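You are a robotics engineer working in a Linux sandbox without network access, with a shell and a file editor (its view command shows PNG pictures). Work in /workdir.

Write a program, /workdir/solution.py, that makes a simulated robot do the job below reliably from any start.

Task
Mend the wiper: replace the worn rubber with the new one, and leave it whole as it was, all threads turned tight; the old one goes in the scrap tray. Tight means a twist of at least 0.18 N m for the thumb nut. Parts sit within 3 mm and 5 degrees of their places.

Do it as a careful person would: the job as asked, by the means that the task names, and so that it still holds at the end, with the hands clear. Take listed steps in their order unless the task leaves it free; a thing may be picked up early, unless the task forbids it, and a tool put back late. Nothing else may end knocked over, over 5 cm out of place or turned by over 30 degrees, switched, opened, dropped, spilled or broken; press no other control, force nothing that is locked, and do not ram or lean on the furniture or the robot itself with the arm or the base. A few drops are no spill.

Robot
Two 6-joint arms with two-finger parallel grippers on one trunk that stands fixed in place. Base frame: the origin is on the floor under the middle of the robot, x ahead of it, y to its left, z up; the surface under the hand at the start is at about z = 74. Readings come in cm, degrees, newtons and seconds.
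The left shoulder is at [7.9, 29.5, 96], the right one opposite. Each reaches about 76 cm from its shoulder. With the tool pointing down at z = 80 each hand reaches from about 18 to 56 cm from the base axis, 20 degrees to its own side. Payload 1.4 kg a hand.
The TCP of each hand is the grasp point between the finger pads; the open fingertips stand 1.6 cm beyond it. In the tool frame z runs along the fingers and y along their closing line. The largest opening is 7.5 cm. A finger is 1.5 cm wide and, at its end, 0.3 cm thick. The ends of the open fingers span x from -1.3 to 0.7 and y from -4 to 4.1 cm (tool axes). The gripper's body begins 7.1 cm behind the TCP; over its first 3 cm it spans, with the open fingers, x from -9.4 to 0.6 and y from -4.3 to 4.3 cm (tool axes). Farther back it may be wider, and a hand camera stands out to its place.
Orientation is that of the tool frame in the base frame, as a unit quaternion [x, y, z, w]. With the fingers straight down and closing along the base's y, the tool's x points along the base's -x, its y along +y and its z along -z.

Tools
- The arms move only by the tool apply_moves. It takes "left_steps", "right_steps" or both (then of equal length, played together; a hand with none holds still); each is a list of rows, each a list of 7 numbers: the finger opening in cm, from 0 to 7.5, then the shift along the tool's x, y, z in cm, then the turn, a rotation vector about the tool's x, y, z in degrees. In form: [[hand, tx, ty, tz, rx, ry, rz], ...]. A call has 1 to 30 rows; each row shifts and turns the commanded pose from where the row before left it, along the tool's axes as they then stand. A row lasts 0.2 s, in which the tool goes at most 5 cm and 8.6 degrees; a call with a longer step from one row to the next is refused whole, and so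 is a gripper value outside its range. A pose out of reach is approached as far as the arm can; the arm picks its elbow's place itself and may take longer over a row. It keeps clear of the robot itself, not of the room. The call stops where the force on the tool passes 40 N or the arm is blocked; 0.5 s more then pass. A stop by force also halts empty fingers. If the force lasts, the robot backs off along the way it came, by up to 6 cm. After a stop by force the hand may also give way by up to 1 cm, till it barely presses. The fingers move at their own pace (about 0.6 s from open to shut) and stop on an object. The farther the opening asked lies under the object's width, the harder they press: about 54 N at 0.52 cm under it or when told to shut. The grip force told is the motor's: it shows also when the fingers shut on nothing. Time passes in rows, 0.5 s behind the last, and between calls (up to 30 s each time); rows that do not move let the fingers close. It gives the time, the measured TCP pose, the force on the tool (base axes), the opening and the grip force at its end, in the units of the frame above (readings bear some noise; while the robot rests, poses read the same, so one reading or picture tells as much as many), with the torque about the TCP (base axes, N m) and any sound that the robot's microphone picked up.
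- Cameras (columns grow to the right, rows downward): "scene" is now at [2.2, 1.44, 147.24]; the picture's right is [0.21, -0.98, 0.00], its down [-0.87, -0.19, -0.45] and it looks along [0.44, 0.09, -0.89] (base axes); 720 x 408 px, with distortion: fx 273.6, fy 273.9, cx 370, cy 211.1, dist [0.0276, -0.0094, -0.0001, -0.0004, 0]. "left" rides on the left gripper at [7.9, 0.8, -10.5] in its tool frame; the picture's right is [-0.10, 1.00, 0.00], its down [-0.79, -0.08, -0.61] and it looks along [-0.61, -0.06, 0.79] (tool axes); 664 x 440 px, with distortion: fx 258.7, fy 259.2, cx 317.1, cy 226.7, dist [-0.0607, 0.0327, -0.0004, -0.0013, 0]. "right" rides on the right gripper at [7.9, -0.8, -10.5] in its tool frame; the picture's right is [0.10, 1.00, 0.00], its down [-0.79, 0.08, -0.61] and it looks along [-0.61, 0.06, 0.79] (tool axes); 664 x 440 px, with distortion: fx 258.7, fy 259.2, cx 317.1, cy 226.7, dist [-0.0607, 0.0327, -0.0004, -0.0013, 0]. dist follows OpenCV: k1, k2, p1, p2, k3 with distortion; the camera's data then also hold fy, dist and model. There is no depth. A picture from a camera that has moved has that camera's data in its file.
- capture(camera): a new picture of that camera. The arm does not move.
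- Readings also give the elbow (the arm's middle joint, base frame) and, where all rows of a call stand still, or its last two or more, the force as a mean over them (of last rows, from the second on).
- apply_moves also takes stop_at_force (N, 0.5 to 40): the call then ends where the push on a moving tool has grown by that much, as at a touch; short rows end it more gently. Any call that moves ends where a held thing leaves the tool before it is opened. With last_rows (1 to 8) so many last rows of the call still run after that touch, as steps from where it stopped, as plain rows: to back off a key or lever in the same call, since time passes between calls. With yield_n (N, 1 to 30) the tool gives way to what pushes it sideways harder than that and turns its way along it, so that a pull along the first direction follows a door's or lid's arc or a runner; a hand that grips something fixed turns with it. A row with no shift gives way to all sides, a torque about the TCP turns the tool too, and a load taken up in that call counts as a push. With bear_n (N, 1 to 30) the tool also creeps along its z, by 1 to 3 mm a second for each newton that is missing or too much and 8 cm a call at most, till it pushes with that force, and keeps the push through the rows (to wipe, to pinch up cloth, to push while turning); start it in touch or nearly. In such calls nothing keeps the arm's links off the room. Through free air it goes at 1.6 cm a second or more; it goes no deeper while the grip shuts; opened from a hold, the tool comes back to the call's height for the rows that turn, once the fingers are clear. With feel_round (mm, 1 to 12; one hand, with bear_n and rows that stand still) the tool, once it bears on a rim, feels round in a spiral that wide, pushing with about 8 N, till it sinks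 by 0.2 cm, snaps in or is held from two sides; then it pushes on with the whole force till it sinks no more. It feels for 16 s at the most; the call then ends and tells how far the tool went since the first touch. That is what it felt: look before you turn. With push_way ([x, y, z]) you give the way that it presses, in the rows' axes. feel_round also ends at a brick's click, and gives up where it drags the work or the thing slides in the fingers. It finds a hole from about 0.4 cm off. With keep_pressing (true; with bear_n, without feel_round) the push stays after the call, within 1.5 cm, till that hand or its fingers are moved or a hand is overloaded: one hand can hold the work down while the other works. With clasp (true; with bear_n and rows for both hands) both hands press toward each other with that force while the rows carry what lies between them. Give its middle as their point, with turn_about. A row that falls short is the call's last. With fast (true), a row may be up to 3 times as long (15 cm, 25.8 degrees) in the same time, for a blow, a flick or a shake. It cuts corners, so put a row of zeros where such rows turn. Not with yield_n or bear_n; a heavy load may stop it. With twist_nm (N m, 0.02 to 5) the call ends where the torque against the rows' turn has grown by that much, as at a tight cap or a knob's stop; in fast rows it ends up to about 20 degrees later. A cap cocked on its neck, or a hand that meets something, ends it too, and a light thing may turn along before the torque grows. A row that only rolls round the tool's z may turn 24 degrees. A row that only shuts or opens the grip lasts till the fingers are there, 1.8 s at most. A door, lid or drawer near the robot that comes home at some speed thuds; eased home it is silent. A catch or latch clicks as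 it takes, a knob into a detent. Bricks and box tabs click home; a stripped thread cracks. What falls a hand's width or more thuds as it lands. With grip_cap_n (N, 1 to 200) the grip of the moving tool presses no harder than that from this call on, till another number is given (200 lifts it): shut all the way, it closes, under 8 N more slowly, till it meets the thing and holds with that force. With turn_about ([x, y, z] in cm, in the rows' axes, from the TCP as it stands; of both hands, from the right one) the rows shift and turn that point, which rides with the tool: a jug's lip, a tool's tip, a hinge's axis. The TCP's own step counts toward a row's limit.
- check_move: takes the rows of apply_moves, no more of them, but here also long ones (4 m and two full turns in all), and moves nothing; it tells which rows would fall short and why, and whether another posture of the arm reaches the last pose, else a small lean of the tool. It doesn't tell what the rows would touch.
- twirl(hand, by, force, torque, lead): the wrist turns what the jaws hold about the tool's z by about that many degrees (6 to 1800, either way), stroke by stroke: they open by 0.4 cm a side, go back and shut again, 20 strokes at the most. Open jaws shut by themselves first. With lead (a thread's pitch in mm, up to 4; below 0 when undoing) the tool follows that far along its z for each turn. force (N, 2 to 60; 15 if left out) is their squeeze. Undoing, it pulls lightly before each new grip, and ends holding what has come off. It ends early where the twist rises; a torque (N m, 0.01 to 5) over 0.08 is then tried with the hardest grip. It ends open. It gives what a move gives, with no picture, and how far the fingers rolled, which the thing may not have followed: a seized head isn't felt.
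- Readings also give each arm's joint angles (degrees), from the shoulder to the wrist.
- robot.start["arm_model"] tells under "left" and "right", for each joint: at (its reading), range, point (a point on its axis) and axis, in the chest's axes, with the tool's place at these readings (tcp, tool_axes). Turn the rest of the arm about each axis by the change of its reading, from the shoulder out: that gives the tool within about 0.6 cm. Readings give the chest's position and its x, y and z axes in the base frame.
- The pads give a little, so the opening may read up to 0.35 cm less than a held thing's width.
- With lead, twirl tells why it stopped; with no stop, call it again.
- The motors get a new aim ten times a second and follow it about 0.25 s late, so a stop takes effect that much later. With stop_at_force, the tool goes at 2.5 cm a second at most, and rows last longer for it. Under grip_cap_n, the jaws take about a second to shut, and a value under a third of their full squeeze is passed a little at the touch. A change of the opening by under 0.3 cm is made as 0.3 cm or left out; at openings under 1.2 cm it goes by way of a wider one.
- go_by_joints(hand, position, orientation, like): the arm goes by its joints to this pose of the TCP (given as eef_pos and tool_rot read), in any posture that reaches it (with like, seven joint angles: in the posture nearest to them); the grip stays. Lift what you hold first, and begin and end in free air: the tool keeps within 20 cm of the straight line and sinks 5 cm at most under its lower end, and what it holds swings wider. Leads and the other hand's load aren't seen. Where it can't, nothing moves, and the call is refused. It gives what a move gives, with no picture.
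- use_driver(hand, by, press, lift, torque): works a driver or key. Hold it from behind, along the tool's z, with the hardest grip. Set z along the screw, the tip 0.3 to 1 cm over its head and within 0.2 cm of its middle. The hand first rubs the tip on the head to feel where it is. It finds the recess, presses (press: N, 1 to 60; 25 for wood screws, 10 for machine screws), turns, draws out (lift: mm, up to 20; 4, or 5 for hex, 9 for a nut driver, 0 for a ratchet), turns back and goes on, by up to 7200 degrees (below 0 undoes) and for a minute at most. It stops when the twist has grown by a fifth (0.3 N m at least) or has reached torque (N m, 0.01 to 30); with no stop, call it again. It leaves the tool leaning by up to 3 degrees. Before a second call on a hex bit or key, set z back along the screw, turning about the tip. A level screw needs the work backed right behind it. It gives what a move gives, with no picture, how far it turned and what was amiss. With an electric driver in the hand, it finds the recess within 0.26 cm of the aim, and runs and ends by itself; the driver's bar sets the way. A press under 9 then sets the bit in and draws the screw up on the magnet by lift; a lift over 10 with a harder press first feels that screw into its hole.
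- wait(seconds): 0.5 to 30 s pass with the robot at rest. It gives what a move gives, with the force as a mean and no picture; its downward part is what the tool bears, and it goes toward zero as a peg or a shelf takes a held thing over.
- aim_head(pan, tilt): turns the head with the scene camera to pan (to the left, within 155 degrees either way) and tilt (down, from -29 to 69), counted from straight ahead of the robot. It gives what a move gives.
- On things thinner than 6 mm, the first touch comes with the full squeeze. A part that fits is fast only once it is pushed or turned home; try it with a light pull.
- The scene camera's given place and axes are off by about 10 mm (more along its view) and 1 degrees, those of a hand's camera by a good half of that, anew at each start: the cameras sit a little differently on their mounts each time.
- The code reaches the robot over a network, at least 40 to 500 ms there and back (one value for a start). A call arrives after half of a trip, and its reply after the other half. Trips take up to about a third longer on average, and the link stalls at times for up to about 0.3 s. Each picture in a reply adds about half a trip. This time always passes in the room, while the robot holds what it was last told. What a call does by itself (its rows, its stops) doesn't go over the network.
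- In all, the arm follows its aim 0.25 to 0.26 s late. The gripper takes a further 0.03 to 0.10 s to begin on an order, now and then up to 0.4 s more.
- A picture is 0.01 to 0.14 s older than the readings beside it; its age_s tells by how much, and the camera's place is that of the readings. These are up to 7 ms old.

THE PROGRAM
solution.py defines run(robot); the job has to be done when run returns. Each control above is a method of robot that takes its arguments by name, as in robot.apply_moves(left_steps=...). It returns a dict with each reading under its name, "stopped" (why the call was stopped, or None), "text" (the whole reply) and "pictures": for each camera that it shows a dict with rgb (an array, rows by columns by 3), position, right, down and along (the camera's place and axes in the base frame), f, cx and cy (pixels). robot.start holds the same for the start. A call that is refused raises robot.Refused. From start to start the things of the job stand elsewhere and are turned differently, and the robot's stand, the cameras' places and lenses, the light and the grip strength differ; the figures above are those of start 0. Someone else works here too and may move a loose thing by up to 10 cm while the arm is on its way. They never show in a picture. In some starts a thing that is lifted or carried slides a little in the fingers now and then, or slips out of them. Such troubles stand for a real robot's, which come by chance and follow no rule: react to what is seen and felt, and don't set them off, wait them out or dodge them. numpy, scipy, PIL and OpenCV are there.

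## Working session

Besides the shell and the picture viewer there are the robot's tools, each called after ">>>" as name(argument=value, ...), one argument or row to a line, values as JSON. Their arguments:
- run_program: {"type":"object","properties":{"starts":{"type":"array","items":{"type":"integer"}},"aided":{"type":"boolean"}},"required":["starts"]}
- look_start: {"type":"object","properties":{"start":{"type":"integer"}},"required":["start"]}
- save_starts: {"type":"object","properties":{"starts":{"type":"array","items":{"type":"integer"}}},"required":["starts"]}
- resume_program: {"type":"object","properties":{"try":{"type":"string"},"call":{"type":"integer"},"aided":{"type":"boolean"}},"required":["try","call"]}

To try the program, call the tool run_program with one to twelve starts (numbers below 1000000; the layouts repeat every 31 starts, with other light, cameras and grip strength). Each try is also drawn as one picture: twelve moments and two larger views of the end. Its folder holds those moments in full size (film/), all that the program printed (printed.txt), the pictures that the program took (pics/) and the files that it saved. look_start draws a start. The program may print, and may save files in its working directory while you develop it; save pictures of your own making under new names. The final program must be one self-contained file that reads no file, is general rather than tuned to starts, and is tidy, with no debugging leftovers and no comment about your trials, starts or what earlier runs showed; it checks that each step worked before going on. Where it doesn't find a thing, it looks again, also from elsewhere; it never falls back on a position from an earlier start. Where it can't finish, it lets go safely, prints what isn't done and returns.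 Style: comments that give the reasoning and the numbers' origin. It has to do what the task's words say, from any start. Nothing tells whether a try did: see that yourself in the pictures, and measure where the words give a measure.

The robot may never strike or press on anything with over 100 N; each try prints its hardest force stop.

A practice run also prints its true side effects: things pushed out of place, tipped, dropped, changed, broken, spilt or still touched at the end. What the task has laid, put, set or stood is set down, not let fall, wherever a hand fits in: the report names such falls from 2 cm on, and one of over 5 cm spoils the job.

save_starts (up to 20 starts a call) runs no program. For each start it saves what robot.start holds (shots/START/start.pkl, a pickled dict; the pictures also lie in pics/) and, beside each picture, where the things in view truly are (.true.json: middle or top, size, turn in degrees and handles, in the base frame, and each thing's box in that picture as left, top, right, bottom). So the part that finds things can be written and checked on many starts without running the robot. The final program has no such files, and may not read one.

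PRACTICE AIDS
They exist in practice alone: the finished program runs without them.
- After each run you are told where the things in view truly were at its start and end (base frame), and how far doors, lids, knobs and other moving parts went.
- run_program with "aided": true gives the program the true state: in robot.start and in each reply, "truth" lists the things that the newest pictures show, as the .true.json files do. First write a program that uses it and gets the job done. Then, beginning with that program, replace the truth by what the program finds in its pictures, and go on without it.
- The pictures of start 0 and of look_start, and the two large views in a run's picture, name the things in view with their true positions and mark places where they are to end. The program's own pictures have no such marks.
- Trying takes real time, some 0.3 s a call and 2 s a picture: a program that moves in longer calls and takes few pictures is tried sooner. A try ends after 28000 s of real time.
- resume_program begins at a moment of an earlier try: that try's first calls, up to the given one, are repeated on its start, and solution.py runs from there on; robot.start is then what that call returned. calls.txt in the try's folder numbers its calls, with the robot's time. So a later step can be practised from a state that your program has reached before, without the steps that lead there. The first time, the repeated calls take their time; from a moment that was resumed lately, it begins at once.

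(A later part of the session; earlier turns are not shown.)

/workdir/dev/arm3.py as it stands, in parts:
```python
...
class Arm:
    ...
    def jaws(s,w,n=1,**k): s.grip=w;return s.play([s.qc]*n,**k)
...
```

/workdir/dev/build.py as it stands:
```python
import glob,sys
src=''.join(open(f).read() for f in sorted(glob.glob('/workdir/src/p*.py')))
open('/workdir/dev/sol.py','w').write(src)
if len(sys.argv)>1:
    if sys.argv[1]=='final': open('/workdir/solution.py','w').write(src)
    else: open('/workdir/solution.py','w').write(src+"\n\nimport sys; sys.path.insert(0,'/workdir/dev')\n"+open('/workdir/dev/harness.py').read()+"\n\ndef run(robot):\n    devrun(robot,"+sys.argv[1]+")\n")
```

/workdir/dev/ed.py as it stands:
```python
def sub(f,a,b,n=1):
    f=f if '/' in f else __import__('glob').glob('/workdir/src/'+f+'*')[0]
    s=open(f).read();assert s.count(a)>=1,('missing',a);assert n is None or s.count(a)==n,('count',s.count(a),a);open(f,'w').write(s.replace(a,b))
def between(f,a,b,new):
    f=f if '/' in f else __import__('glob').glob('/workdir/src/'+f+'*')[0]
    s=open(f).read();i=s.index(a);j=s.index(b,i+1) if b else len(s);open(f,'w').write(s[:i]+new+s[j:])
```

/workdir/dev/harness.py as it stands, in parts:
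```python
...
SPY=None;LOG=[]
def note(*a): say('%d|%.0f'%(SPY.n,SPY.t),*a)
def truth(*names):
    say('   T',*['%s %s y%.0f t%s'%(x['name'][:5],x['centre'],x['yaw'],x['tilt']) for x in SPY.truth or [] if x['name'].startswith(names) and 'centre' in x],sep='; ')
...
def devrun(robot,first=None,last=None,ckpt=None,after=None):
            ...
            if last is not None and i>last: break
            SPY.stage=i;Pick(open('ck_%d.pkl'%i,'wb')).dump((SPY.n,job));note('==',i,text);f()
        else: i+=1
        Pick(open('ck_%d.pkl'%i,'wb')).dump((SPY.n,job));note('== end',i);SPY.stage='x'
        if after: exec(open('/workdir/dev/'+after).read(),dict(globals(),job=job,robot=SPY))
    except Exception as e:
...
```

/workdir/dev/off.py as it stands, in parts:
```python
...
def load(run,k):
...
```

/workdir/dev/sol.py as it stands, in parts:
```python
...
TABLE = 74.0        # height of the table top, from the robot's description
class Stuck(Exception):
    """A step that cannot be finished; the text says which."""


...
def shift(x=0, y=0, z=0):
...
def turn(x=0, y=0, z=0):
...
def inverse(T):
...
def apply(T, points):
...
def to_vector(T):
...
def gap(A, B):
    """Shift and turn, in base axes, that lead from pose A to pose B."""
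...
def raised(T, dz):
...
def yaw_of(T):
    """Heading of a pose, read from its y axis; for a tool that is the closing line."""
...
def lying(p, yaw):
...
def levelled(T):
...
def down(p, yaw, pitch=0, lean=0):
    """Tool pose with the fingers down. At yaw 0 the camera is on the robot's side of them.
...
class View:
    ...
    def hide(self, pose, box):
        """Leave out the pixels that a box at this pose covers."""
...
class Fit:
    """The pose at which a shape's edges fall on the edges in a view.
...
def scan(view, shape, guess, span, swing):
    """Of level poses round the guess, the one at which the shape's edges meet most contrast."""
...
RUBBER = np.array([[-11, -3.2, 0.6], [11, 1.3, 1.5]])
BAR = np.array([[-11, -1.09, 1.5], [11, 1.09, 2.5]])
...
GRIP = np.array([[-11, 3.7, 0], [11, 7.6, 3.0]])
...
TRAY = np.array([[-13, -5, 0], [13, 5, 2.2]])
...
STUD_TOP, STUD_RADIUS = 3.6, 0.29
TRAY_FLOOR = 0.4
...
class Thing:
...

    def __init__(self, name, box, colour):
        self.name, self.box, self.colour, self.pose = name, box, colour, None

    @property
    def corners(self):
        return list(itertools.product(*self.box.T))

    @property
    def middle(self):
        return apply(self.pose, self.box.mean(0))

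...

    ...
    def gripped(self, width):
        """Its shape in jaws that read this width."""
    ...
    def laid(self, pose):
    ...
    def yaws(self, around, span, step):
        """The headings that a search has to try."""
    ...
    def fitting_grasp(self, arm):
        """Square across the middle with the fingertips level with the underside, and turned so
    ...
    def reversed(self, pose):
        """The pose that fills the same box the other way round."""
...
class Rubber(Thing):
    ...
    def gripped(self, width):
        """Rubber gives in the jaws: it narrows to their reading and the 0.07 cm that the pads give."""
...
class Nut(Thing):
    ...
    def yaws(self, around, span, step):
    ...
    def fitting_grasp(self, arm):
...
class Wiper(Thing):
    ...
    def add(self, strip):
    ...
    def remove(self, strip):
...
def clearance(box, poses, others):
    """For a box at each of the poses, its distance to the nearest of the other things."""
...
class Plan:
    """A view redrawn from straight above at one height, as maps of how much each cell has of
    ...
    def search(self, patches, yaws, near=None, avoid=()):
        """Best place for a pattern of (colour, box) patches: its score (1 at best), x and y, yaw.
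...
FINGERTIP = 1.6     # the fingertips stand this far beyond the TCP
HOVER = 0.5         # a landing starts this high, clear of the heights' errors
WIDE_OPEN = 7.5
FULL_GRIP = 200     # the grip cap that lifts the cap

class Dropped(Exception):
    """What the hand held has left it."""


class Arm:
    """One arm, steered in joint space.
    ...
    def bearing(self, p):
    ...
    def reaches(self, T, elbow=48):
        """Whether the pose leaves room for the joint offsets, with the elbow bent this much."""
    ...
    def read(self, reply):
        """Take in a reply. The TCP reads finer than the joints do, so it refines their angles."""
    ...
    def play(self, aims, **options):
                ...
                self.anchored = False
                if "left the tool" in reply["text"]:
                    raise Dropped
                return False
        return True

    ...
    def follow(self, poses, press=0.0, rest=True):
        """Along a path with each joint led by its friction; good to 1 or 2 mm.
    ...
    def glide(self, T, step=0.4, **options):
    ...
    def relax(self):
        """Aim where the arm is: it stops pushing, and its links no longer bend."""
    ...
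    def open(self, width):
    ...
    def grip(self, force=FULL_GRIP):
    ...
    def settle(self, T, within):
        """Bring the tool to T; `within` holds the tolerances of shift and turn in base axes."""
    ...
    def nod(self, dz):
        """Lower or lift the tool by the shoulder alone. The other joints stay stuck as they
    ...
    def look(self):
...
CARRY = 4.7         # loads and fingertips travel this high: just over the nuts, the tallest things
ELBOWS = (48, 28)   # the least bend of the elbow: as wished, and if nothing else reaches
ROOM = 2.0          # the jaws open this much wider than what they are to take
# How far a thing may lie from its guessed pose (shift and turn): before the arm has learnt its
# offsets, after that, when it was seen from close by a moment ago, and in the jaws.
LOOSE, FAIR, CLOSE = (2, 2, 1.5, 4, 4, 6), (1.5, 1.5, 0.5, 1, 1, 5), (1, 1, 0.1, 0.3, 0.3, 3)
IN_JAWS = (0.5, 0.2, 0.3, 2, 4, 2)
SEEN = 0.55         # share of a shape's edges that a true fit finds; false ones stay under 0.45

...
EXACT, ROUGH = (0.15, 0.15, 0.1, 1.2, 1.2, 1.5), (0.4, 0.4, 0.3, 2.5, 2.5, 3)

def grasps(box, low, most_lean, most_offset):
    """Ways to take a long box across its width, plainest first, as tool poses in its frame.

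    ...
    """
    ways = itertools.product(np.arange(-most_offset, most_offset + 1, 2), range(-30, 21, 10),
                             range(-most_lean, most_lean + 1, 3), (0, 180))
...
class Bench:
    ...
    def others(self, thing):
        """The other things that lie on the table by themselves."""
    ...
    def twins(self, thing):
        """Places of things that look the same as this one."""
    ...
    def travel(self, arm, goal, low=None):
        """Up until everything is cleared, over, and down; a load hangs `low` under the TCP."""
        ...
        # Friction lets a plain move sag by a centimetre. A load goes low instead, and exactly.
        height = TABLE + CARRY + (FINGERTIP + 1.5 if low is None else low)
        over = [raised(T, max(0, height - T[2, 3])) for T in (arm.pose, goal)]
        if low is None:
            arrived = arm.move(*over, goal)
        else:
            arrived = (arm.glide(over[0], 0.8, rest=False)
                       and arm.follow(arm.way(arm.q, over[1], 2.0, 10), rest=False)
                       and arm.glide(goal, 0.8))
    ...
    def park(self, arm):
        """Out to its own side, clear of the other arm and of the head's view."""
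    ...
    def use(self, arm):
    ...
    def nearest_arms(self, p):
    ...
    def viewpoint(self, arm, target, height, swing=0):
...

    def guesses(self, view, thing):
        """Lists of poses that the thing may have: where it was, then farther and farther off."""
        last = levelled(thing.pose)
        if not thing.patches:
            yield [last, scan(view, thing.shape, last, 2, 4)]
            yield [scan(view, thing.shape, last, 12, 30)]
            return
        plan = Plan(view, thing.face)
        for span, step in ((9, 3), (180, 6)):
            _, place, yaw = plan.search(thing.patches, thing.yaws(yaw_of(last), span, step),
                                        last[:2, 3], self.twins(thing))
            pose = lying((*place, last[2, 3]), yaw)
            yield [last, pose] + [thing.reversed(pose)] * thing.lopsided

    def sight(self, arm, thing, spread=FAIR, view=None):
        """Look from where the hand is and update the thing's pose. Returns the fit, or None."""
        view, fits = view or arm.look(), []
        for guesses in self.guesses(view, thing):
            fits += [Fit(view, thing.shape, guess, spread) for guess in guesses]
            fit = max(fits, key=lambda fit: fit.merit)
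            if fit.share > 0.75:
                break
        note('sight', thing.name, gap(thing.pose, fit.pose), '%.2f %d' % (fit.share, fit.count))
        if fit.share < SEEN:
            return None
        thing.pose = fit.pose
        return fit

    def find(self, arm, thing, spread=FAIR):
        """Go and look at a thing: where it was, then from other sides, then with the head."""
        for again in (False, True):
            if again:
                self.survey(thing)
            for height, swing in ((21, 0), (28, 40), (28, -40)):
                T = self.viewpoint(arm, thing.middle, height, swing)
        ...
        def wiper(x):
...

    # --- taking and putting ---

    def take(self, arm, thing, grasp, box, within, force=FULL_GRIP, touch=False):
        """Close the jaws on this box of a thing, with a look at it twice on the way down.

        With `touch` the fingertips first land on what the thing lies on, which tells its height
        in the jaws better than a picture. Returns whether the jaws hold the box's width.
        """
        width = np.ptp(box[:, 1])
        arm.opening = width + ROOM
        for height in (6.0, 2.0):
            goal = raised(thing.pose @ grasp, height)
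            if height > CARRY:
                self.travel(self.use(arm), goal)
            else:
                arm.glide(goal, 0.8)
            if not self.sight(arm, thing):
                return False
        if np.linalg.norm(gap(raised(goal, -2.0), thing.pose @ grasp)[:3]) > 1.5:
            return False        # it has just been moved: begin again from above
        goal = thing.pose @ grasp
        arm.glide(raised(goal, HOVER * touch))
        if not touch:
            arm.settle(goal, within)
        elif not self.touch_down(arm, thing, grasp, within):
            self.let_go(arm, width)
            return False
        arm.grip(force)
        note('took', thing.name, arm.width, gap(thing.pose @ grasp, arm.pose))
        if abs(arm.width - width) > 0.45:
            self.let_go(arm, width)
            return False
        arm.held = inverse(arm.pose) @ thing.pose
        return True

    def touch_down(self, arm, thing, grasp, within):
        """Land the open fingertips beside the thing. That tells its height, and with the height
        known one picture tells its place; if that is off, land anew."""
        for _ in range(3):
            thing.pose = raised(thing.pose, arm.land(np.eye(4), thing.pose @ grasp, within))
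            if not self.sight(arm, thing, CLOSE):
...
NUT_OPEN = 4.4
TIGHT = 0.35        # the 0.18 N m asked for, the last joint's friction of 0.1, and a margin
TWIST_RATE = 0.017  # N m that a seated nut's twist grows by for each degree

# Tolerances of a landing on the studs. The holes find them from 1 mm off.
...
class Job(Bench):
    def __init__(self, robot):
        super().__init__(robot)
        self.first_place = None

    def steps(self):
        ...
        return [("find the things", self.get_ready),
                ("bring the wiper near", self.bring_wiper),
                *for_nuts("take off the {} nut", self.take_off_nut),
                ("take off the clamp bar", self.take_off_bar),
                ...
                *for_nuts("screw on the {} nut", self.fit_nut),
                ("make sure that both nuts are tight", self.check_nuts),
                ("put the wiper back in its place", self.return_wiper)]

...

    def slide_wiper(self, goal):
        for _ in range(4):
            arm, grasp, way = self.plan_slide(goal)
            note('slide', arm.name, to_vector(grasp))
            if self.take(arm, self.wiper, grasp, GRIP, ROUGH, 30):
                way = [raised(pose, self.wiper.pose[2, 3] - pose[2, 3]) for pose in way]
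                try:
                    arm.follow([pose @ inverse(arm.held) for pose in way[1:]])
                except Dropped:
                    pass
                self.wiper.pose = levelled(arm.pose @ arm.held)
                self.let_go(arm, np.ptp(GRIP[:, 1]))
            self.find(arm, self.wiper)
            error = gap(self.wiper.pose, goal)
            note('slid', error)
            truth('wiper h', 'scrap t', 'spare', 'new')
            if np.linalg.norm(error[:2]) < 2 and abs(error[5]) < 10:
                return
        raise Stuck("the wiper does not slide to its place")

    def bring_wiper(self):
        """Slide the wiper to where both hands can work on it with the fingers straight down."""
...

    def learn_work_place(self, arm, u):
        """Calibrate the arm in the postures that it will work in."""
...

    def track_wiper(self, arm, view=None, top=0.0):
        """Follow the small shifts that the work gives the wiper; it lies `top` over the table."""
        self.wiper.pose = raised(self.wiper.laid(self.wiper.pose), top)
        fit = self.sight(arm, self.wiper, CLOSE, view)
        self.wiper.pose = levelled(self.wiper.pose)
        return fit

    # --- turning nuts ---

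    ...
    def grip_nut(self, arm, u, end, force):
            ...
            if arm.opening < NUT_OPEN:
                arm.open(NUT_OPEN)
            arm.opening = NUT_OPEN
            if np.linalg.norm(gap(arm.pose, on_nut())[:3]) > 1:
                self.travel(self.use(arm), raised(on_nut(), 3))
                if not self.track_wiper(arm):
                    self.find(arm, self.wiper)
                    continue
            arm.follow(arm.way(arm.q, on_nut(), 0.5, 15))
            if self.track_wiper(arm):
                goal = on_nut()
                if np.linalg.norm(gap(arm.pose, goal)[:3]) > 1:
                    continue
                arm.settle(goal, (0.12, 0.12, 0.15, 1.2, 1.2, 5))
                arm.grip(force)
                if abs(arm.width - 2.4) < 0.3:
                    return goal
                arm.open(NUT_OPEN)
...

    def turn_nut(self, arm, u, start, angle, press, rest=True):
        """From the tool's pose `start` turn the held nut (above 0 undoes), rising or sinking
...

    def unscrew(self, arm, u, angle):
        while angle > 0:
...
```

```bash
cd /workdir && python3 - <<'EOF'
import sys;sys.path.insert(0,'/workdir/dev')
from ed import *
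# ---- arm
sub('p3','''class Dropped(Exception):
    """What the hand held has left it."""


''','')
sub('p3','''                if "left the tool" in reply["text"]:
                    raise Dropped
''','''                if self.load:
                    raise Stuck(f"the {self.name} hand is stopped or has lost the {self.load.name}")
''')
sub('p0','''"""A step that cannot be finished; the text says which."""''','''"""A step has gone wrong; the text says how."""''')
sub('p2','''        self.name, self.box, self.colour, self.pose = name, box, colour, None
''','''        self.name, self.box, self.colour, self.pose = name, box, colour, None
        self.fallen = False     # it may lie aslant, or on top of something
''')
sub('p2','''    @property
    def middle(self):''','''    @property
    def width(self):
        return np.ptp(self.box[:, 1])

    @property
    def middle(self):''')
# ---- bench
sub('p4','IN_JAWS = (0.5, 0.2, 0.3, 2, 4, 2)\n','IN_JAWS, FALLEN = (0.5, 0.2, 0.3, 2, 4, 2), (2, 2, 1.5, 12, 12, 8)\n')
sub('p4','# offsets, after that, when it was seen from close by a moment ago, and in the jaws.','# offsets, after that, when it was seen from close by a moment ago, in the jaws, and after a fall.')
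between('p4','    def guesses(','    def find(','''    def guesses(self, view, thing):
        """Lists of poses that the thing may have: where it was, then farther and farther off."""
        last = levelled(thing.pose)
        if not thing.patches:
            yield [last, scan(view, thing.shape, last, 2, 4)]
            yield [scan(view, thing.shape, last, 12, 30)]
            return
        table = thing.laid(last)[2, 3]
        for span, step in ((9, 3), (180, 6)):
            poses = [thing.pose if thing.fallen else last]
            for z in table + np.array([0, 1.5, 3]) if thing.fallen else [last[2, 3]]:
                _, place, yaw = Plan(view, thing.face + z - table).search(
                    thing.patches, thing.yaws(yaw_of(last), span, step), last[:2, 3], self.twins(thing))
                pose = lying((*place, z), yaw)
                poses += [pose] + [thing.reversed(pose)] * thing.lopsided
            yield poses

    def sight(self, arm, thing, spread=FAIR, view=None):
        """Look from where the hand is and update the thing's pose. Returns the fit, or None."""
        view, fits = view or arm.look(), []
        for guesses in self.guesses(view, thing):
            fits += [Fit(view, thing.shape, guess, FALLEN if thing.fallen else spread) for guess in guesses]
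            fit = max(fits, key=lambda fit: fit.merit)
            if fit.share > 0.75:
                break
        note('sight', thing.name, gap(thing.pose, fit.pose), '%.2f %d' % (fit.share, fit.count))
        if fit.share < SEEN:
            return None
        thing.pose = fit.pose
        if thing.fallen and np.abs(gap(fit.pose, thing.laid(fit.pose)) / [1, 1, 0.45, 5, 5, 1]).max() < 1:
            thing.fallen, thing.pose = False, thing.laid(fit.pose)
        return fit

''')
between('p4','    # --- taking and putting ---',None,'''    # --- taking and putting ---

    def take(self, arm, thing, grasp, box, within, force=FULL_GRIP, touch=False):
        """Close the jaws on this box of a thing, with two looks at it on the way down."""
        width = np.ptp(box[:, 1])
        arm.opening = width + ROOM
        self.travel(self.use(arm), raised(thing.pose @ grasp, 6))
        seen = self.sight(arm, thing)
        if seen:
            self.travel(arm, raised(thing.pose @ grasp, 2))
            before, seen = thing.middle, self.sight(arm, thing)
        if not seen or np.linalg.norm(thing.middle - before) > 1.5:
            raise Stuck(f"the {thing.name} is no longer where it was")
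        arm.glide(raised(thing.pose @ grasp, HOVER * touch))
        if touch:
            self.touch_down(arm, thing, grasp, within)
        else:
            arm.settle(thing.pose @ grasp, within)
        arm.grip(force)
        note('took', thing.name, arm.width, gap(thing.pose @ grasp, arm.pose))
        if abs(arm.width - width) > 0.45:
            raise Stuck(f"the {arm.name} hand has missed the {thing.name}")
        arm.held = inverse(arm.pose) @ thing.pose

    def touch_down(self, arm, thing, grasp, within):
        """Land the open fingertips beside the thing. That tells its height, and with the height
        known one picture tells its place; if that is off, land anew."""
        for again in range(3):
            if again:
                arm.nod(HOVER)
            thing.pose = raised(thing.pose, arm.land(np.eye(4), thing.pose @ grasp, within))
            if not self.sight(arm, thing, CLOSE):
                thing.fallen = True
                raise Stuck(f"the fingers have not come down beside the {thing.name}")
            note('touch', gap(arm.pose, thing.pose @ grasp))
            if (np.abs(gap(arm.pose, thing.pose @ grasp)[:2]) < 0.1 + np.array(within[:2])).all():
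                return

    def let_go(self, arm):
        arm.load = arm.held = None
        arm.relax()
        if not arm.opening:
            arm.open(min(arm.width + 1.4, WIDE_OPEN))
        arm.glide(raised(arm.pose, 3.0), 0.8)

    def check_load(self, arm):
        """See how the load sits in the fingers now, for it may have slid. Returns the view."""
        view, shape = arm.look(), arm.load.gripped(arm.width)
        if arm.width < arm.load.width - 0.9:
            raise Stuck(f"the {arm.load.name} has slipped out")
        fits = [Fit(view, shape, arm.pose @ arm.held, IN_JAWS)]
        if fits[0].share < 0.75:
            fits += [Fit(view, shape, arm.pose @ shift(x, 0, z) @ turn(y=pitch) @ arm.held, IN_JAWS)
                     for x, z, pitch in itertools.product((-0.8, 0, 0.8), (0, 0.5), (-10, 0, 10))]
        fit = max(fits, key=lambda fit: fit.merit * (1.2 if fit is fits[0] else 1))
        note('load', arm.load.name, to_vector(inverse(arm.pose @ arm.held) @ fit.pose), '%.2f %d' % (fit.share, fit.count))
        if fit.share > SEEN:
            arm.held = inverse(arm.pose) @ fit.pose
        view.hide(arm.pose @ arm.held, arm.load.box)
        return view

    def lift(self, arm, thing, height):
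        """Lift what the jaws have closed on, which now is the arm's load."""
        arm.load, thing.pose, thing.fallen = thing, None, False
        arm.glide(raised(arm.pose, height))
        return self.check_load(arm)

    def carry(self, arm, pose):
        low = arm.pose[2, 3] - apply(arm.pose @ arm.held, arm.load.corners)[:, 2].min()
        self.travel(arm, pose @ inverse(arm.held), low)

    def holds_well(self, arm, pose, grasp, elbow=ELBOWS[0]):
        return arm.reaches(pose @ grasp, elbow) and arm.reaches(raised(pose @ grasp, 6), elbow)

    def reachable(self, arm, places):
        """The first of the places that the arm can bring its load to."""
        for elbow, place in itertools.product((*ELBOWS, ELBOWS[1] - 8), places):
            if self.holds_well(arm, place, inverse(arm.held), elbow):
                return place
        raise Stuck(f"there is no place within reach for the {arm.load.name}")

    def put(self, arm, places):
        """Set the load down at one of the places. Aiming 4 mm too deep presses with about 3 N."""
        thing, place = arm.load, self.reachable(arm, places)
        self.carry(arm, raised(place, 1.0))
        self.check_load(arm)
        arm.glide(raised(place @ inverse(arm.held), -0.4), rest=False)
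        pose = arm.pose @ arm.held
        note('put', thing.name, gap(place, pose))
        thing.pose = lying((*pose[:2, 3], place[2, 3]), yaw_of(pose))
        self.let_go(arm)

    def resting_places(self, arm, thing):
        """Free places on the arm's own side from which it can take the thing as it is to be fitted."""
        if isinstance(thing, Nut):
            place = self.free_place(thing, (28, 17 * arm.side), 0, 3.5)[:3, 3]
            return [lying(place, arm.bearing(place) + (yaw_of(arm.held) if arm.load else 0))]
        return [self.free_place(thing, (32, 27 * arm.side), -90 + turned, 2.5,
                                lambda pose: self.holds_well(arm, pose, thing.fitting_grasp(arm)))
                for turned in (0, 30 * arm.side, -30 * arm.side)]

    def lay_aside(self, arm):
        self.put(arm, self.resting_places(arm, arm.load))

    def choose_grasp(self, arm, pose, choices, places):
        """The first grasp with which the arm reaches a thing at this pose and at one of the places."""
        choices = list(choices)
        for here, there in itertools.product(ELBOWS, ELBOWS):
            for grasp in choices:
                if self.holds_well(arm, pose, grasp, here) and \\
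                        any(self.holds_well(arm, place, grasp, there) for place in places):
                    return grasp
        raise Stuck(f"the {arm.name} arm does not reach far enough")

    def pick_up_for(self, arm, thing, places):
        """Take a loose thing in whichever way lets the arm bring it to one of the places."""
        grasp = self.choose_grasp(arm, thing.pose, grasps(thing.box, thing.box[0, 2] + 0.2 * thing.fallen), places)
        note('stage', to_vector(grasp))
        self.take(arm, thing, grasp, thing.box, ROUGH, touch=not thing.fallen)
        self.lift(arm, thing, 1.5)

    def pick_up(self, arm, thing):
        """Take a loose thing as it is to be fitted. If it lies too far off or askew for that,
        first lay it down near the hand."""
        fitting = thing.fitting_grasp(arm)
        for _ in range(3):
            self.find(arm, thing)
            if isinstance(thing, Nut):
                thing.pose = thing.pose @ turn(z=arm.bearing(thing.middle) - yaw_of(thing.pose))
            elif not thing.lopsided and not self.holds_well(arm, thing.pose, fitting):
                thing.pose = thing.reversed(thing.pose)
            if not thing.fallen and self.holds_well(arm, thing.pose, fitting):
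                self.take(arm, thing, fitting, thing.box, EXACT, touch=True)
                self.lift(arm, thing, 1.5)
                return
            self.pick_up_for(arm, thing, self.resting_places(arm, thing))
            self.lay_aside(arm)
        raise Stuck(f"the {thing.name} does not come to lie within reach")

    def free_hands(self):
        """After a mishap: set down what is still held, and note where a lost thing has fallen."""
        for arm in self.arms:
            if arm.load and arm.width > arm.load.width - 0.9:
                try:
                    self.lay_aside(arm)
                except (Stuck, self.robot.Refused):
                    pass
            if arm.load:
                note('DROPPED', arm.load.name, arm.width, (arm.pose @ arm.held)[:3, 3])
                arm.load.pose, arm.load.fallen = arm.load.laid(arm.pose @ arm.held), True
            if not arm.parked:
                self.let_go(arm)
''')
sub('p4','def grasps(box, low, most_lean, most_offset):','def grasps(box, low, most_lean=9, most_offset=8):')
sub('p4','''    ways = itertools.product(np.arange(-most_offset''','''    most_offset = min(most_offset, box[1, 0] // 2 * 2)
    ways = itertools.product(np.arange(-most_offset''')
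sub('p4','''        height = TABLE + CARRY + (FINGERTIP + 1.5 if low is None else low)
        over = [raised(T, max(0, height - T[2, 3])) for T in (arm.pose, goal)]
        if low is None:
            arrived''','''        height = TABLE + CARRY + (FINGERTIP + 1.5 if low is None else low)
        over = [raised(T, max(0, height - T[2, 3])) for T in (arm.pose, goal)]
        if low is None and np.abs(gap(arm.pose, goal)[[0, 1, 5]] / [2, 2, 15]).max() < 1 and \\
                goal[2, 3] < arm.pose[2, 3] - 1:
            arrived = arm.glide(goal, 0.8)      # nearly straight down
        elif low is None:
            arrived''')
# ---- job
sub('p5','''TIGHT = 0.35        # the 0.18 N m asked for, the last joint's friction of 0.1, and a margin
TWIST_RATE = 0.017  # N m that a seated nut's twist grows by for each degree
''','''TIGHT = 0.33        # the 0.18 N m asked for, and the 0.15 that friction adds to a reading at most
ATTEMPTS = 6        # at each step
''')
between('p5','    def slide_wiper(','    def bring_wiper(','''    def slide_wiper(self, goal):
        self.find(self.nearest_arms(self.wiper.middle)[0], self.wiper)
        for _ in range(3):
            error = gap(self.wiper.pose, goal)
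            note('slid', error)
            truth('wiper h', 'scrap t', 'spare', 'new')
            if np.linalg.norm(error[:2]) < 2 and abs(error[5]) < 10:
                return
            arm, grasp, way = self.plan_slide(goal)
            note('slide', arm.name, to_vector(grasp))
            self.take(arm, self.wiper, grasp, GRIP, ROUGH, 30)
            if np.linalg.norm(gap(way[0], self.wiper.pose)[:2]) < 4.5:      # else the way is out of date
                arm.follow([raised(pose, self.wiper.pose[2, 3] - pose[2, 3]) @ inverse(arm.held)
                            for pose in way[1:]])
                self.wiper.pose = levelled(arm.pose @ arm.held)
            self.let_go(arm)
            self.find(arm, self.wiper)
        raise Stuck("the wiper does not slide to its place")

''')
between('p5','    def bring_wiper(','    def learn_work_place(','''    def measure_wiper(self):
        """Learn where the wiper lies, and by that the errors of the nearer arm and of the head."""
        told = self.wiper.middle
        arm = self.nearest_arms(told)[0]
        self.find(arm, self.wiper, LOOSE)
        poses = [self.viewpoint(arm, self.wiper.middle, 19, swing) for swing in (-45, 45, 0)]
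        self.calibrate(arm, [T for T in poses if T is not None])
        self.first_place = self.wiper.pose
        # The hand sees better than the head, unless the wiper has been moved since.
        error = (self.wiper.middle - told) * [1, 1, 0]
        note('head error', error)
        if np.linalg.norm(error) < 4:
            self.head_error = error
            self.table_edge += error[0]
            for thing in self.others(self.wiper):
                thing.pose = shift(*error) @ thing.pose

    def bring_wiper(self):
        """Slide the wiper to where both hands can work on it with the fingers straight down."""
        self.slide_wiper(self.free_place(self.wiper, (31, 0), -90, 2.0))

''')
sub('p5','''                ("bring the wiper near", self.bring_wiper),
''','''                ("look at the wiper", self.measure_wiper),
                ("bring the wiper near", self.bring_wiper),
''')
between('p5','        for _ in range(3):\n            if arm.opening < NUT_OPEN:','    def turn_nut(','''        arm.open(NUT_OPEN)
        if not arm.anchored or np.linalg.norm(gap(arm.pose, on_nut())[:3]) > 1:
            self.travel(self.use(arm), raised(on_nut(), 3))
            self.track_wiper(arm)
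        arm.follow(arm.way(arm.q, on_nut(), 0.5, 15))
        self.track_wiper(arm)
        goal = on_nut()
        if np.linalg.norm(gap(arm.pose, goal)[:3]) > 1:
            raise Stuck("the wiper has shifted under the hand")
        arm.settle(goal, (0.12, 0.12, 0.15, 1.2, 1.2, 5))
        arm.grip(force)
        if abs(arm.width - 2.4) > 0.3:
            raise Stuck(f"the {arm.name} hand has missed its nut")
        return goal

''')
between('p5','    def track_wiper(','    # --- turning nuts ---','''    def track_wiper(self, arm, view=None, top=0.0):
        """Follow the small shifts that the work gives the wiper, which lies `top` over the table."""
        self.wiper.pose = raised(self.wiper.laid(self.wiper.pose), top)
        if not self.sight(arm, self.wiper, CLOSE, view):
            raise Stuck(f"the {arm.name} hand has lost sight of the wiper")
        self.wiper.pose = levelled(self.wiper.pose)

''')
between('p5','    def unscrew(',None,'''    def remove_nut(self, arm, u):
        """Unscrew the nut, by a stroke more than its thread is long, and lift it off."""
        while True:
            # Breaking it loose takes a firm grip, and a push that holds the wiper on the table.
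            lift = self.wiper.nuts[u]
            start = self.grip_nut(arm, u, 0, 25 if lift else FULL_GRIP)
            stroke = np.ptp(self.stroke_ends(arm, u))
            self.turn_nut(arm, u, start, stroke, 2 if lift else 12)
            if lift * 360 / PITCH + stroke > THREAD + 90:
                break
        before = self.wiper.pose
        arm.held = inverse(arm.pose) @ before @ shift(u, 0, BAR[1, 2] + self.wiper.nuts.pop(u))
        view = self.lift(arm, self.nuts[u], 1.6)
        came_along = self.sight(arm, self.wiper, LOOSE, view) and \\
            (self.wiper.pose - before)[2] @ [u, 0, 0, 1] > 0.8
        self.wiper.pose = before
        if came_along:
            arm.glide(raised(arm.pose, -1.6))
            self.wiper.nuts[u], arm.load = PITCH * (THREAD - 360) / 360, None
            raise Stuck(f"the {arm.name} nut is not yet free")

    def tighten(self, arm, u, most):
        """Turn the nut in steps, by `most` degrees at the most. Returns whether it got tight.

        Once it is seated its twist grows by 0.015 N m a degree. Sticking joints may fake one
        high reading, but not two running. Pressing with 12 N keeps the wiper from turning along.
        """
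        while most > 0:
            pose, left = self.grip_nut(arm, u, 1, FULL_GRIP), np.ptp(self.stroke_ends(arm, u))
            twists = [TIGHT, 0]
            while left > 4 and min(twists[-2:]) < TIGHT:
                step = min(left, 4 if max(twists[-2:]) > TIGHT / 2 else 16)
                pose = self.turn_nut(arm, u, pose, -step, 12, rest=False)
                left, most = left - step, most - step
                twists.append(arm.twist)
            note('twists', np.array(twists[2:]), 'most %.0f w %.2f' % (most, arm.width))
            arm.relax()
            if min(twists[-2:]) >= TIGHT:
                self.wiper.nuts[u] = 0.0
                self.let_go(arm)
                return True
        return False

    # --- taking it apart ---

    def keep_aside(self, arm, thing):
        """Lay the part down if it is held, and see to it that it lies flat and clear of the wiper."""
        for _ in range(3):
            if arm.load:
                self.lay_aside(arm)
            self.find(arm, thing)
            truth('wiper h', thing.name[:4])
            if not thing.fallen and clearance(thing.box, [thing.pose], [self.wiper])[0] > 1.5:
                return
            self.pick_up(arm, thing)
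        raise Stuck(f"the {thing.name} does not stay where it is put")

    def take_off_nut(self, u):
        arm = self.arm_for(u)
        if u in self.wiper.nuts:
            self.learn_work_place(arm, u)
            self.remove_nut(arm, u)
        self.keep_aside(arm, self.nuts[u])

    def take_off_strip(self, arm, thing, grasp):
        self.take(arm, self.wiper, grasp, thing.box, EXACT)
        self.wiper.remove(thing)
        self.lift(arm, thing, STUD_TOP + 0.7 - thing.box[0, 2])

    def take_off_bar(self):
        arm = self.left
        if self.wiper.bar:
            self.find(arm, self.wiper)
            self.take_off_strip(arm, self.bar, raised(self.bar.fitting_grasp(arm), 0.2))
        self.keep_aside(arm, self.bar)

    def tray_places(self):
        floor = self.tray.laid(self.tray.pose) @ shift(0, -RUBBER.mean(0)[1], TRAY_FLOOR - RUBBER[0, 2])
        return floor, self.worn.reversed(floor)

    def in_tray(self, arm):
        """Whether the worn rubber is seen to lie on the tray's floor, which ends 0.4 cm inside its rim."""
        self.find(arm, self.worn)
        if not self.sight(arm, self.tray):
            self.find(arm, self.tray)
        corners = apply(inverse(self.tray.pose) @ self.worn.pose, self.worn.corners)
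        note('in tray', np.abs(corners).max(0))
        truth('wiper h', 'worn', 'scrap')
        return (np.abs(corners) < TRAY[1] + 0.2).all()

    def scrap_worn_rubber(self):
        arm = self.left
        if self.wiper.rubber is self.worn:
            self.find(arm, self.tray)
            self.find(arm, self.wiper)
            choices = grasps(RUBBER, RUBBER[0, 2] + 0.2, 0, 4)
            self.take_off_strip(arm, self.worn, self.choose_grasp(arm, self.wiper.pose, choices, self.tray_places()))
        elif self.in_tray(arm):
            return
        else:
            self.pick_up_for(arm, self.worn, self.tray_places())
        self.carry(arm, raised(self.reachable(arm, self.tray_places()), CARRY - TRAY_FLOOR))
        if not self.sight(arm, self.tray, view=self.check_load(arm)):
            raise Stuck("the scrap tray is no longer where it was")
        self.put(arm, self.tray_places())
        if not self.in_tray(arm):
            self.worn.fallen = True
            raise Stuck("the worn rubber does not lie in the tray")

    # --- putting it together ---

    def look_past(self, arm, beside, top):
        """Hold the load at the pose `beside` in the wiper's frame, from where the camera sees
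        both it and the studs. Errors of the arm and of the camera then cancel."""
        for _ in range(3):
            before = raised(self.wiper.laid(self.wiper.pose), top)
            self.carry(arm, before @ beside)
            arm.relax()
            self.track_wiper(arm, self.check_load(arm), top)
            if np.linalg.norm(gap(before, self.wiper.pose)[:2]) < 0.7:
                return
        raise Stuck("the wiper does not keep still")

    def seek_studs(self, arm, on_top, beside, within):
        """Land the load on the studs' tips (the pose `on_top` in the wiper's frame) until it sinks.

        A first landing well off the holes feels how high the tips are. The others spiral out
        from the aim, a little over 1 mm apart. Returns the pose at which it sank.
        """
        def land(offset, top, within):
            goal = raised(self.wiper.laid(self.wiper.pose), top) @ shift(*offset) @ on_top
            if np.linalg.norm(gap(arm.pose @ arm.held, goal)[:2]) > 0.7:
                arm.glide(raised(goal, HOVER + 0.3) @ inverse(arm.held))
            n = SPY.n   #DEV
            rest = arm.land(arm.held, goal, within)
            note('peck', np.array(offset), '%.2f' % rest, SPY.n - n, to_vector(inverse(goal) @ arm.pose @ arm.held))
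            return goal, rest

        self.look_past(arm, beside, 0.0)
        top = land((0.7, 0), 0.0, 2.5 * np.array(within))[1]
        for k in range(20):
            if k % 4 == 0:
                self.look_past(arm, beside, top)
            angle = np.radians(137.5 * k)
            goal, rest = land(0.065 * np.sqrt(k) * np.array([np.cos(angle), np.sin(angle)]), top, within)
            if rest < -0.3:
                return goal
            arm.nod(HOVER - rest)
        raise Stuck(f"the {arm.load.name} does not go on the studs")

    def fit_strip(self, arm, thing):
        rise = STUD_TOP - thing.box[0, 2]
        self.find(arm, self.wiper)
        if thing.pose is not None:
            self.pick_up(arm, thing)
            beside = shift(-3 * arm.side, -thing.box[1, 1] - 3, rise + 1.1)
            seat = raised(self.seek_studs(arm, shift(z=rise), beside, ON_STUDS), -rise)
            arm.glide(raised(seat, -0.3) @ inverse(arm.held), 0.25, rest=False)
            self.check_load(arm)
            note('seated', gap(seat, arm.pose @ arm.held))
            if abs(gap(seat, arm.pose @ arm.held)[2]) > 0.5:
                raise Stuck(f"the {thing.name} does not go down on the studs")
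            self.let_go(arm)
            self.wiper.add(thing)
            self.find(arm, self.wiper)
            truth('wiper h', thing.name[:4])

    def start_nut(self, arm, u):
        """Set the nut on its stud and give it the first stroke, which takes up the thread."""
        self.pick_up(arm, self.nuts[u])
        first, last = self.stroke_ends(arm, u)
        on_top = shift(u, 0, STUD_TOP) @ turn(z=last - yaw_of(self.wiper.pose))
        goal = self.seek_studs(arm, on_top, on_top @ shift(1.5, 0, 1.1), ON_STUD)
        self.wiper.nuts[u] = PITCH * THREAD / 360
        start = raised(goal, BAR[1, 2] + self.wiper.nuts[u] - STUD_TOP) @ inverse(arm.held)
        arm.load = arm.held = None
        self.turn_nut(arm, u, start, first - last, 3)

    def fit_nut(self, u):
        arm = self.arm_for(u)
        self.find(arm, self.wiper)
        if u not in self.wiper.nuts:
            self.start_nut(arm, u)
        while self.wiper.nuts[u] > 1.3 * PITCH:       # whole strokes, up to the last turn
            self.turn_nut(arm, u, self.grip_nut(arm, u, 1, 25), -np.ptp(self.stroke_ends(arm, u)), 4)
        note('left %.0f' % (self.wiper.nuts[u] * 3600))
        if not self.tighten(arm, u, 3 * 360):
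            self.remove_nut(arm, u)
            raise Stuck(f"the {arm.name} nut has not taken up the thread")
        truth('wiper h', 'thumb')

    def check_nut(self, u):
        """Tightening one nut may have eased the other."""
        arm = self.arm_for(u)
        self.find(arm, self.wiper)
        if not self.tighten(arm, u, 360):
            raise Stuck(f"the {arm.name} nut does not get tight")

    def return_wiper(self):
        self.slide_wiper(self.first_place)

    def do(self, step):
        """Attempt a step till it works. Each step starts from what is known of the things, so a
        new attempt goes on where the last one broke off. Returns what went wrong, if it never did."""
        trouble = None
        for _ in range(ATTEMPTS):
            try:
                if trouble:
                    self.free_hands()
                step()
                return None
            except (Stuck, self.robot.Refused) as error:
                trouble = error
                note('TROUBLE', repr(error), where(error))
        return trouble

    def withdraw(self):
        self.free_hands()
        for arm in self.arms:
            self.park(arm)


def run(robot):
    job = Job(robot)
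    steps = job.steps()
    for k, (text, step) in enumerate(steps):
        trouble = job.do(step)
        if trouble:
            print(f"Stopped, because {trouble}. Not done:", "; ".join(text for text, _ in steps[k:]))
            break
    else:
        print("The wiper is mended, and the worn rubber lies in the scrap tray.")
    job.do(job.withdraw)
''')
sub('p5','''                ("make sure that both nuts are tight", self.check_nuts),
''','''                *for_nuts("make sure that the {} nut is tight", self.check_nut),
''')
h='/workdir/dev/harness.py'
sub(h,"note('==',i,text);f()","note('==',i,text);t=job.do(f)\n            if t: print('GAVE UP',i,t);note('GAVE UP');job.do(job.withdraw);break")
sub(h,"def truth(*names):","def where(e): return ' < '.join('%s:%d'%(f.name,f.lineno) for f in traceback.extract_tb(e.__traceback__)[:0:-1])\ndef truth(*names):")
sub(h,"        if after: exec","        if last is None: job.do(job.withdraw)\n        if after: exec")
EOF
python3 dev/build.py "None" && python3 -c "
import sys;sys.path.insert(0,'dev');import sol" ; python3 -m pyflakes dev/sol.py 2>&1 | grep -v "note\|truth" | head; python3 - <<'EOF'
import pickle,json,glob
for k in range(31):
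    f=sorted(glob.glob('/workdir/shots/%d/**/*scene*.true.json'%k,recursive=True))[0];t=json.load(open(f));t=t['things'] if isinstance(t,dict) else t
    d={x['name']:x for x in t}
    print(k,*['%s %s %d'%(n[:5],[round(c) for c in d[n]['centre'][:2]],d[n]['yaw']) for n in('wiper handle','new rubber','scrap tray') if n in d],sep=' | ')
EOF
```

```text
python3.13: No module named pyflakes
0 | wiper [47, 9] -35 | new r [51, -12] -27 | scrap [54, 27] -87
1 | wiper [48, 6] -80 | new r [50, -22] -43 | scrap [54, 28] -95
2 | wiper [48, -1] -126 | new r [51, -28] -131 | scrap [53, 23] -78
3 | wiper [42, -9] -52 | new r [50, -39] 51 | scrap [51, 15] -90
4 | wiper [43, -4] -123 | new r [50, -29] -85 | scrap [52, 19] -87
5 | wiper [38, 0] -57 | new r [51, -35] 122 | scrap [54, 22] -103
6 | wiper [43, -12] -111 | new r [47, -32] -6 | scrap [59, 14] -84
7 | wiper [41, 1] -116 | new r [48, -30] 23 | scrap [51, 21] -88
8 | wiper [42, 6] -72 | new r [56, -21] -113 | scrap [53, 31] -84
9 | wiper [41, -15] -121 | new r [51, -32] 178 | scrap [54, 13] -81
10 | wiper [41, -1] -90 | new r [52, -28] -125 | scrap [53, 25] -79
11 | wiper [48, 2] -65 | new r [61, -28] -32 | scrap [56, 28] -81
12 | wiper [49, -4] -70 | new r [56, -26] -177 | scrap [56, 24] -115
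13 | wiper [53, -6] -59 | new r [56, -24] -177 | scrap [53, 24] -109
14 | wiper [49, 11] -108 | new r [64, -14] -117 | scrap [56, 31] -92
15 | wiper [43, -7] -46 | new r [54, -39] 133 | scrap [54, 15] -88
16 | wiper [39, -7] -85 | new r [60, -30] 74 | scrap [54, 15] -86
17 | wiper [40, -3] -85 | new r [51, -28] -1 | scrap [54, 20] -96
18 | wiper [47, 3] -154 | new r [58, -22] -28 | scrap [63, 24] -96
19 | wiper [43, -2] -123 | new r [46, -21] 7 | scrap [52, 25] -110
20 | wiper [41, -3] -102 | new r [51, -33] -86 | scrap [54, 25] -100
21 | wiper [57, 6] -119 | new r [45, -18] -7 | scrap [53, 32] -93
22 | wiper [45, -3] -130 | new r [52, -27] -171 | scrap [52, 25] -97
23 | wiper [47, 0] -38 | new r [57, -24] 1 | scrap [59, 24] -72
24 | wiper [52, 11] -80 | new r [51, -18] -102 | scrap [52, 35] -100
25 | wiper [50, -9] -124 | new r [53, -35] 60 | scrap [64, 15] -79
26 | wiper [49, 1] -50 | new r [52, -27] -64 | scrap [53, 25] -83
27 | wiper [52, 6] -67 | new r [49, -17] 30 | scrap [57, 26] -90
28 | wiper [38, -3] -88 | new r [50, -28] -135 | scrap [53, 19] -98
29 | wiper [53, 10] -114 | new r [61, -21] -47 | scrap [64, 32] -86
30 | wiper [54, 11] -132 | new r [54, -15] -56 | scrap [54, 35] -84
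```

```bash
cd /workdir && python3 - <<'EOF'
import sys;sys.path.insert(0,'/workdir/dev')
from ed import *
sub('p4','''        arm.glide(raised(arm.pose, 3.0), 0.8)

    def check_load''','''        if arm.pose[2, 3] < TABLE + 8:
            arm.glide(raised(arm.pose, 3.0), 0.8)

    def check_load''')
sub('p4',"arm.bearing(place) + (yaw_of(arm.held) if arm.load else 0)","arm.bearing(place) - (yaw_of(arm.held) if arm.load else 0)")
between('p5','    def slide_wiper(','    def measure_wiper(','''    def slide_wiper(self, goal):
        """Slide it to a pose given as the arm that measured it first sees it."""
        for _ in range(4):
            self.find(self.measurer, self.wiper)
            error = gap(self.wiper.pose, goal)
            note('slid', error)
            truth('wiper h', 'scrap t', 'spare', 'new')
            if np.linalg.norm(error[:2]) < 2 and abs(error[5]) < 10:
                return
            arm, grasp, way = self.plan_slide(goal)
            note('slide', arm.name, to_vector(grasp))
            self.take(arm, self.wiper, grasp, GRIP, ROUGH, 30)
            # The two arms see it up to 4 cm apart; with more, it has been moved and needs a new way.
            offset = gap(way[0], self.wiper.pose)[:3]
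            if np.linalg.norm(offset) < 4.5:
                arm.follow([shift(*offset) @ pose @ inverse(arm.held) for pose in way[1:]])
                self.wiper.pose = levelled(arm.pose @ arm.held)
            self.let_go(arm)
        raise Stuck("the wiper does not slide to its place")

''')
sub('p5',"        arm = self.nearest_arms(told)[0]\n","        arm = self.measurer = self.nearest_arms(told)[0]\n")
sub('p5',"        self.first_place = None\n","        self.first_place = self.measurer = None\n")
between('p5','    def fit_strip(','    def start_nut(','''    def fit_strip(self, arm, thing):
        if thing.fallen:
            self.keep_aside(arm, thing)
        self.find(arm, self.wiper)
        self.pick_up(arm, thing)
        rise = STUD_TOP - thing.box[0, 2]
        beside = shift(-3 * arm.side, -thing.box[1, 1] - 3, rise + 1.1)
        seat = raised(self.seek_studs(arm, shift(z=rise), beside, ON_STUDS), -rise)
        arm.load = None         # the studs have it now
        self.wiper.add(thing)
        arm.glide(raised(seat, -0.3) @ inverse(arm.held), 0.25, rest=False)
        note('seated', gap(seat, arm.pose @ arm.held))
        self.let_go(arm)
        if not self.sight(arm, self.wiper) or abs(self.wiper.pose[2, 3] - TABLE) > 0.6:
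            self.wiper.remove(thing)
            self.wiper.pose, thing.pose, thing.fallen = seat, seat, True
            raise Stuck(f"the {thing.name} has not gone down on the studs")
        truth('wiper h', thing.name[:4])

''')
sub('p5','''        arm = self.arm_for(u)
        self.find(arm, self.wiper)
        if u not in self.wiper.nuts:
''','''        arm = self.arm_for(u)
        if self.nuts[u].fallen:
            self.keep_aside(arm, self.nuts[u])
        self.find(arm, self.wiper)
        if u not in self.wiper.nuts:
''')
EOF
cat > dev/lint.py <<'EOF'
import ast,builtins,sys
src=open(sys.argv[1] if len(sys.argv)>1 else '/workdir/dev/sol.py').read();t=ast.parse(src)
defs=set(dir(builtins));uses=[];attrs=set();used=[]
for n in ast.walk(t):
    if isinstance(n,(ast.FunctionDef,ast.ClassDef)): defs.add(n.name);attrs.add(n.name)
    elif isinstance(n,ast.arg): defs.add(n.arg)
    elif isinstance(n,ast.alias): defs.add(n.asname or n.name)
    elif isinstance(n,ast.ExceptHandler) and n.name: defs.add(n.name)
    elif isinstance(n,ast.Name):
        if isinstance(n.ctx,ast.Store): defs.add(n.id);attrs.add(n.id)
        else: uses.append(n.id)
    elif isinstance(n,ast.Attribute):
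        if isinstance(n.ctx,ast.Store): attrs.add(n.attr)
        else: used.append((n.attr,getattr(n.value,'id',None)))
print('undefined',set(uses)-defs)
print('no attr',{a for a,b in used if b in('self','arm','thing','view','fit','job') and a not in attrs})
top=[n.name for n in ast.walk(t) if isinstance(n,(ast.FunctionDef,ast.ClassDef))]+[x.id for n in t.body if isinstance(n,ast.Assign) for x in ast.walk(n.targets[0]) if isinstance(x,ast.Name)]
print('unused',[n for n in top if n not in uses and n not in [a for a,_ in used] and not n.startswith('__')])
print('long',[i+1 for i,l in enumerate(src.split('\n')) if len(l)>110 and 'note(' not in l])
EOF
python3 dev/build.py "None"; python3 dev/lint.py
```

```text
undefined {'SPY', 'note', 'truth', 'where'}
no attr set()
unused ['tilt_of', 'run']
long [1279, 1581]
```

>>> run_program(
  starts=[3,12,18,21],
  aided=true,
)

```text
start 3: the program ran to its end; ended at 560 s after 302 calls; force stops 0; side effects: none; picture: runs/051_start3/film.png
truly, at the start (base frame, cm): wiper handle middle [41.7, -9.3, 75.8], turned -52.0 degrees; new rubber middle [50.1, -38.6, 75.0], turned 51.0 degrees; clamp bar middle [39.3, -11.1, 76.0], turned -52.0 degrees; thumb nut middle [35.6, -6.4, 77.2], turned -52.0 degrees; thumb nut middle [43.0, -15.8, 77.2], turned -52.0 degrees; worn rubber middle [38.6, -11.7, 75.0], turned -52.0 degrees; scrap top [51.4, 15.1, 74.4], turned -90.0 degrees; spare rubber board middle [52.3, -33.4, 74.3], turned -90.0 degrees; scrap tray middle [51.4, 15.1, 75.1], turned -90.0 degrees
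truly, at the end (base frame, cm): wiper handle middle [32.5, 0.2, 75.8], turned -88.0 degrees; new rubber middle [50.1, -38.6, 75.0], turned 51.0 degrees; clamp bar middle [29.5, 0.1, 76.0], turned -88.0 degrees; thumb nut middle [29.6, 16.7, 74.7], turned 127.0 degrees; thumb nut middle [29.4, -16.9, 74.7], turned 99.0 degrees; worn rubber middle [28.6, 0.1, 75.0], turned -88.0 degrees; scrap top [51.4, 15.1, 74.4], turned -90.0 degrees; spare rubber board middle [52.3, -33.4, 74.3], turned -90.0 degrees; scrap tray middle [51.4, 15.1, 75.1], turned -90.0 degrees
GAVE UP 5 the wiper is no longer where it was

start 12: the program ran to its end; ended at 1234 s after 713 calls; force stops 0; side effects: none; picture: runs/051_start12/film.png
truly, at the start (base frame, cm): wiper handle middle [49.2, -4.1, 75.8], turned -70.0 degrees; new rubber middle [55.7, -26.3, 75.0], turned -177.0 degrees; clamp bar middle [46.4, -5.1, 76.0], turned -70.0 degrees; thumb nut middle [44.4, 0.5, 77.2], turned -70.0 degrees; thumb nut middle [48.4, -10.8, 77.2], turned -70.0 degrees; worn rubber middle [45.5, -5.4, 75.0], turned -70.0 degrees; scrap top [56.2, 23.5, 74.4], turned -115.0 degrees; spare rubber board middle [57.7, -26.7, 74.3], turned -92.0 degrees; scrap tray middle [56.2, 23.5, 75.1], turned -115.0 degrees
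truly, at the end (base frame, cm): wiper handle middle [34.3, -0.2, 75.8], turned -91.0 degrees; new rubber middle [30.5, -0.1, 75.0], turned -91.0 degrees; clamp bar middle [31.3, -0.3, 76.0], turned -91.0 degrees; thumb nut middle [31.4, 5.8, 77.2], turned 125.0 degrees; thumb nut middle [31.3, -6.2, 77.2], turned 124.0 degrees; worn rubber middle [56.5, 23.3, 74.8], turned -25.0 degrees; scrap top [56.2, 23.5, 74.4], turned -115.0 degrees; scrap tray middle [56.2, 23.5, 75.1], turned -115.0 degrees; spare rubber board middle [57.7, -26.7, 74.3], turned -92.0 degrees
GAVE UP 13 the wiper is no longer where it was

start 18: the program ran to its end; ended at 1473 s after 755 calls; force stops 0; side effects: none; picture: runs/051_start18/film.png
truly, at the start (base frame, cm): wiper handle middle [47.3, 3.4, 75.8], turned -154.0 degrees; new rubber middle [57.8, -22.2, 75.0], turned -28.0 degrees; clamp bar middle [46.0, 6.1, 76.0], turned -154.0 degrees; thumb nut middle [51.4, 8.7, 77.2], turned -154.0 degrees; thumb nut middle [40.6, 3.5, 77.2], turned -154.0 degrees; worn rubber middle [45.6, 7.0, 75.0], turned -154.0 degrees; scrap top [62.6, 24.4, 74.4], turned -96.0 degrees; scrap tray middle [62.6, 24.4, 75.1], turned -96.0 degrees; spare rubber board middle [61.7, -29.0, 74.3], turned -84.0 degrees
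truly, at the end (base frame, cm): wiper handle middle [47.1, 3.3, 75.8], turned -153.0 degrees; new rubber middle [45.4, 6.8, 75.0], turned -153.0 degrees; clamp bar middle [45.7, 5.9, 76.0], turned -153.0 degrees; thumb nut middle [51.1, 8.6, 77.2], turned 54.0 degrees; thumb nut middle [40.3, 3.3, 77.2], turned 49.0 degrees; worn rubber middle [62.5, 24.3, 74.8], turned -7.0 degrees; scrap top [62.7, 24.4, 74.4], turned -96.0 degrees; spare rubber board middle [61.7, -29.0, 74.3], turned -84.0 degrees; scrap tray middle [62.7, 24.4, 75.1], turned -96.0 degrees

start 21: the program ran to its end; ended at 1310 s after 687 calls; force stops 0; side effects: none; picture: runs/051_start21/film.png
truly, at the start (base frame, cm): wiper handle middle [57.2, 6.0, 75.8], turned -119.0 degrees; new rubber middle [45.3, -18.5, 75.0], turned -7.0 degrees; clamp bar middle [54.6, 7.4, 76.0], turned -119.0 degrees; thumb nut middle [57.5, 12.7, 77.2], turned -119.0 degrees; thumb nut middle [51.7, 2.2, 77.2], turned -119.0 degrees; worn rubber middle [53.8, 7.9, 75.0], turned -119.0 degrees; scrap top [52.9, 32.3, 74.4], turned -93.0 degrees; scrap tray middle [52.9, 32.3, 75.1], turned -93.0 degrees; spare rubber board middle [54.1, -21.3, 74.3], turned -86.0 degrees
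truly, at the end (base frame, cm): wiper handle middle [55.4, 6.4, 75.8], turned -116.0 degrees; new rubber middle [52.0, 8.1, 75.0], turned -116.0 degrees; clamp bar middle [52.7, 7.6, 76.0], turned -116.0 degrees; thumb nut middle [55.4, 13.1, 77.2], turned 98.0 degrees; thumb nut middle [50.1, 2.3, 77.2], turned 115.0 degrees; worn rubber middle [53.0, 32.4, 74.8], turned -3.0 degrees; scrap top [52.9, 32.3, 74.4], turned -93.0 degrees; scrap tray middle [52.9, 32.3, 75.1], turned -93.0 degrees; spare rubber board middle [54.1, -21.3, 74.3], turned -86.0 degrees
```

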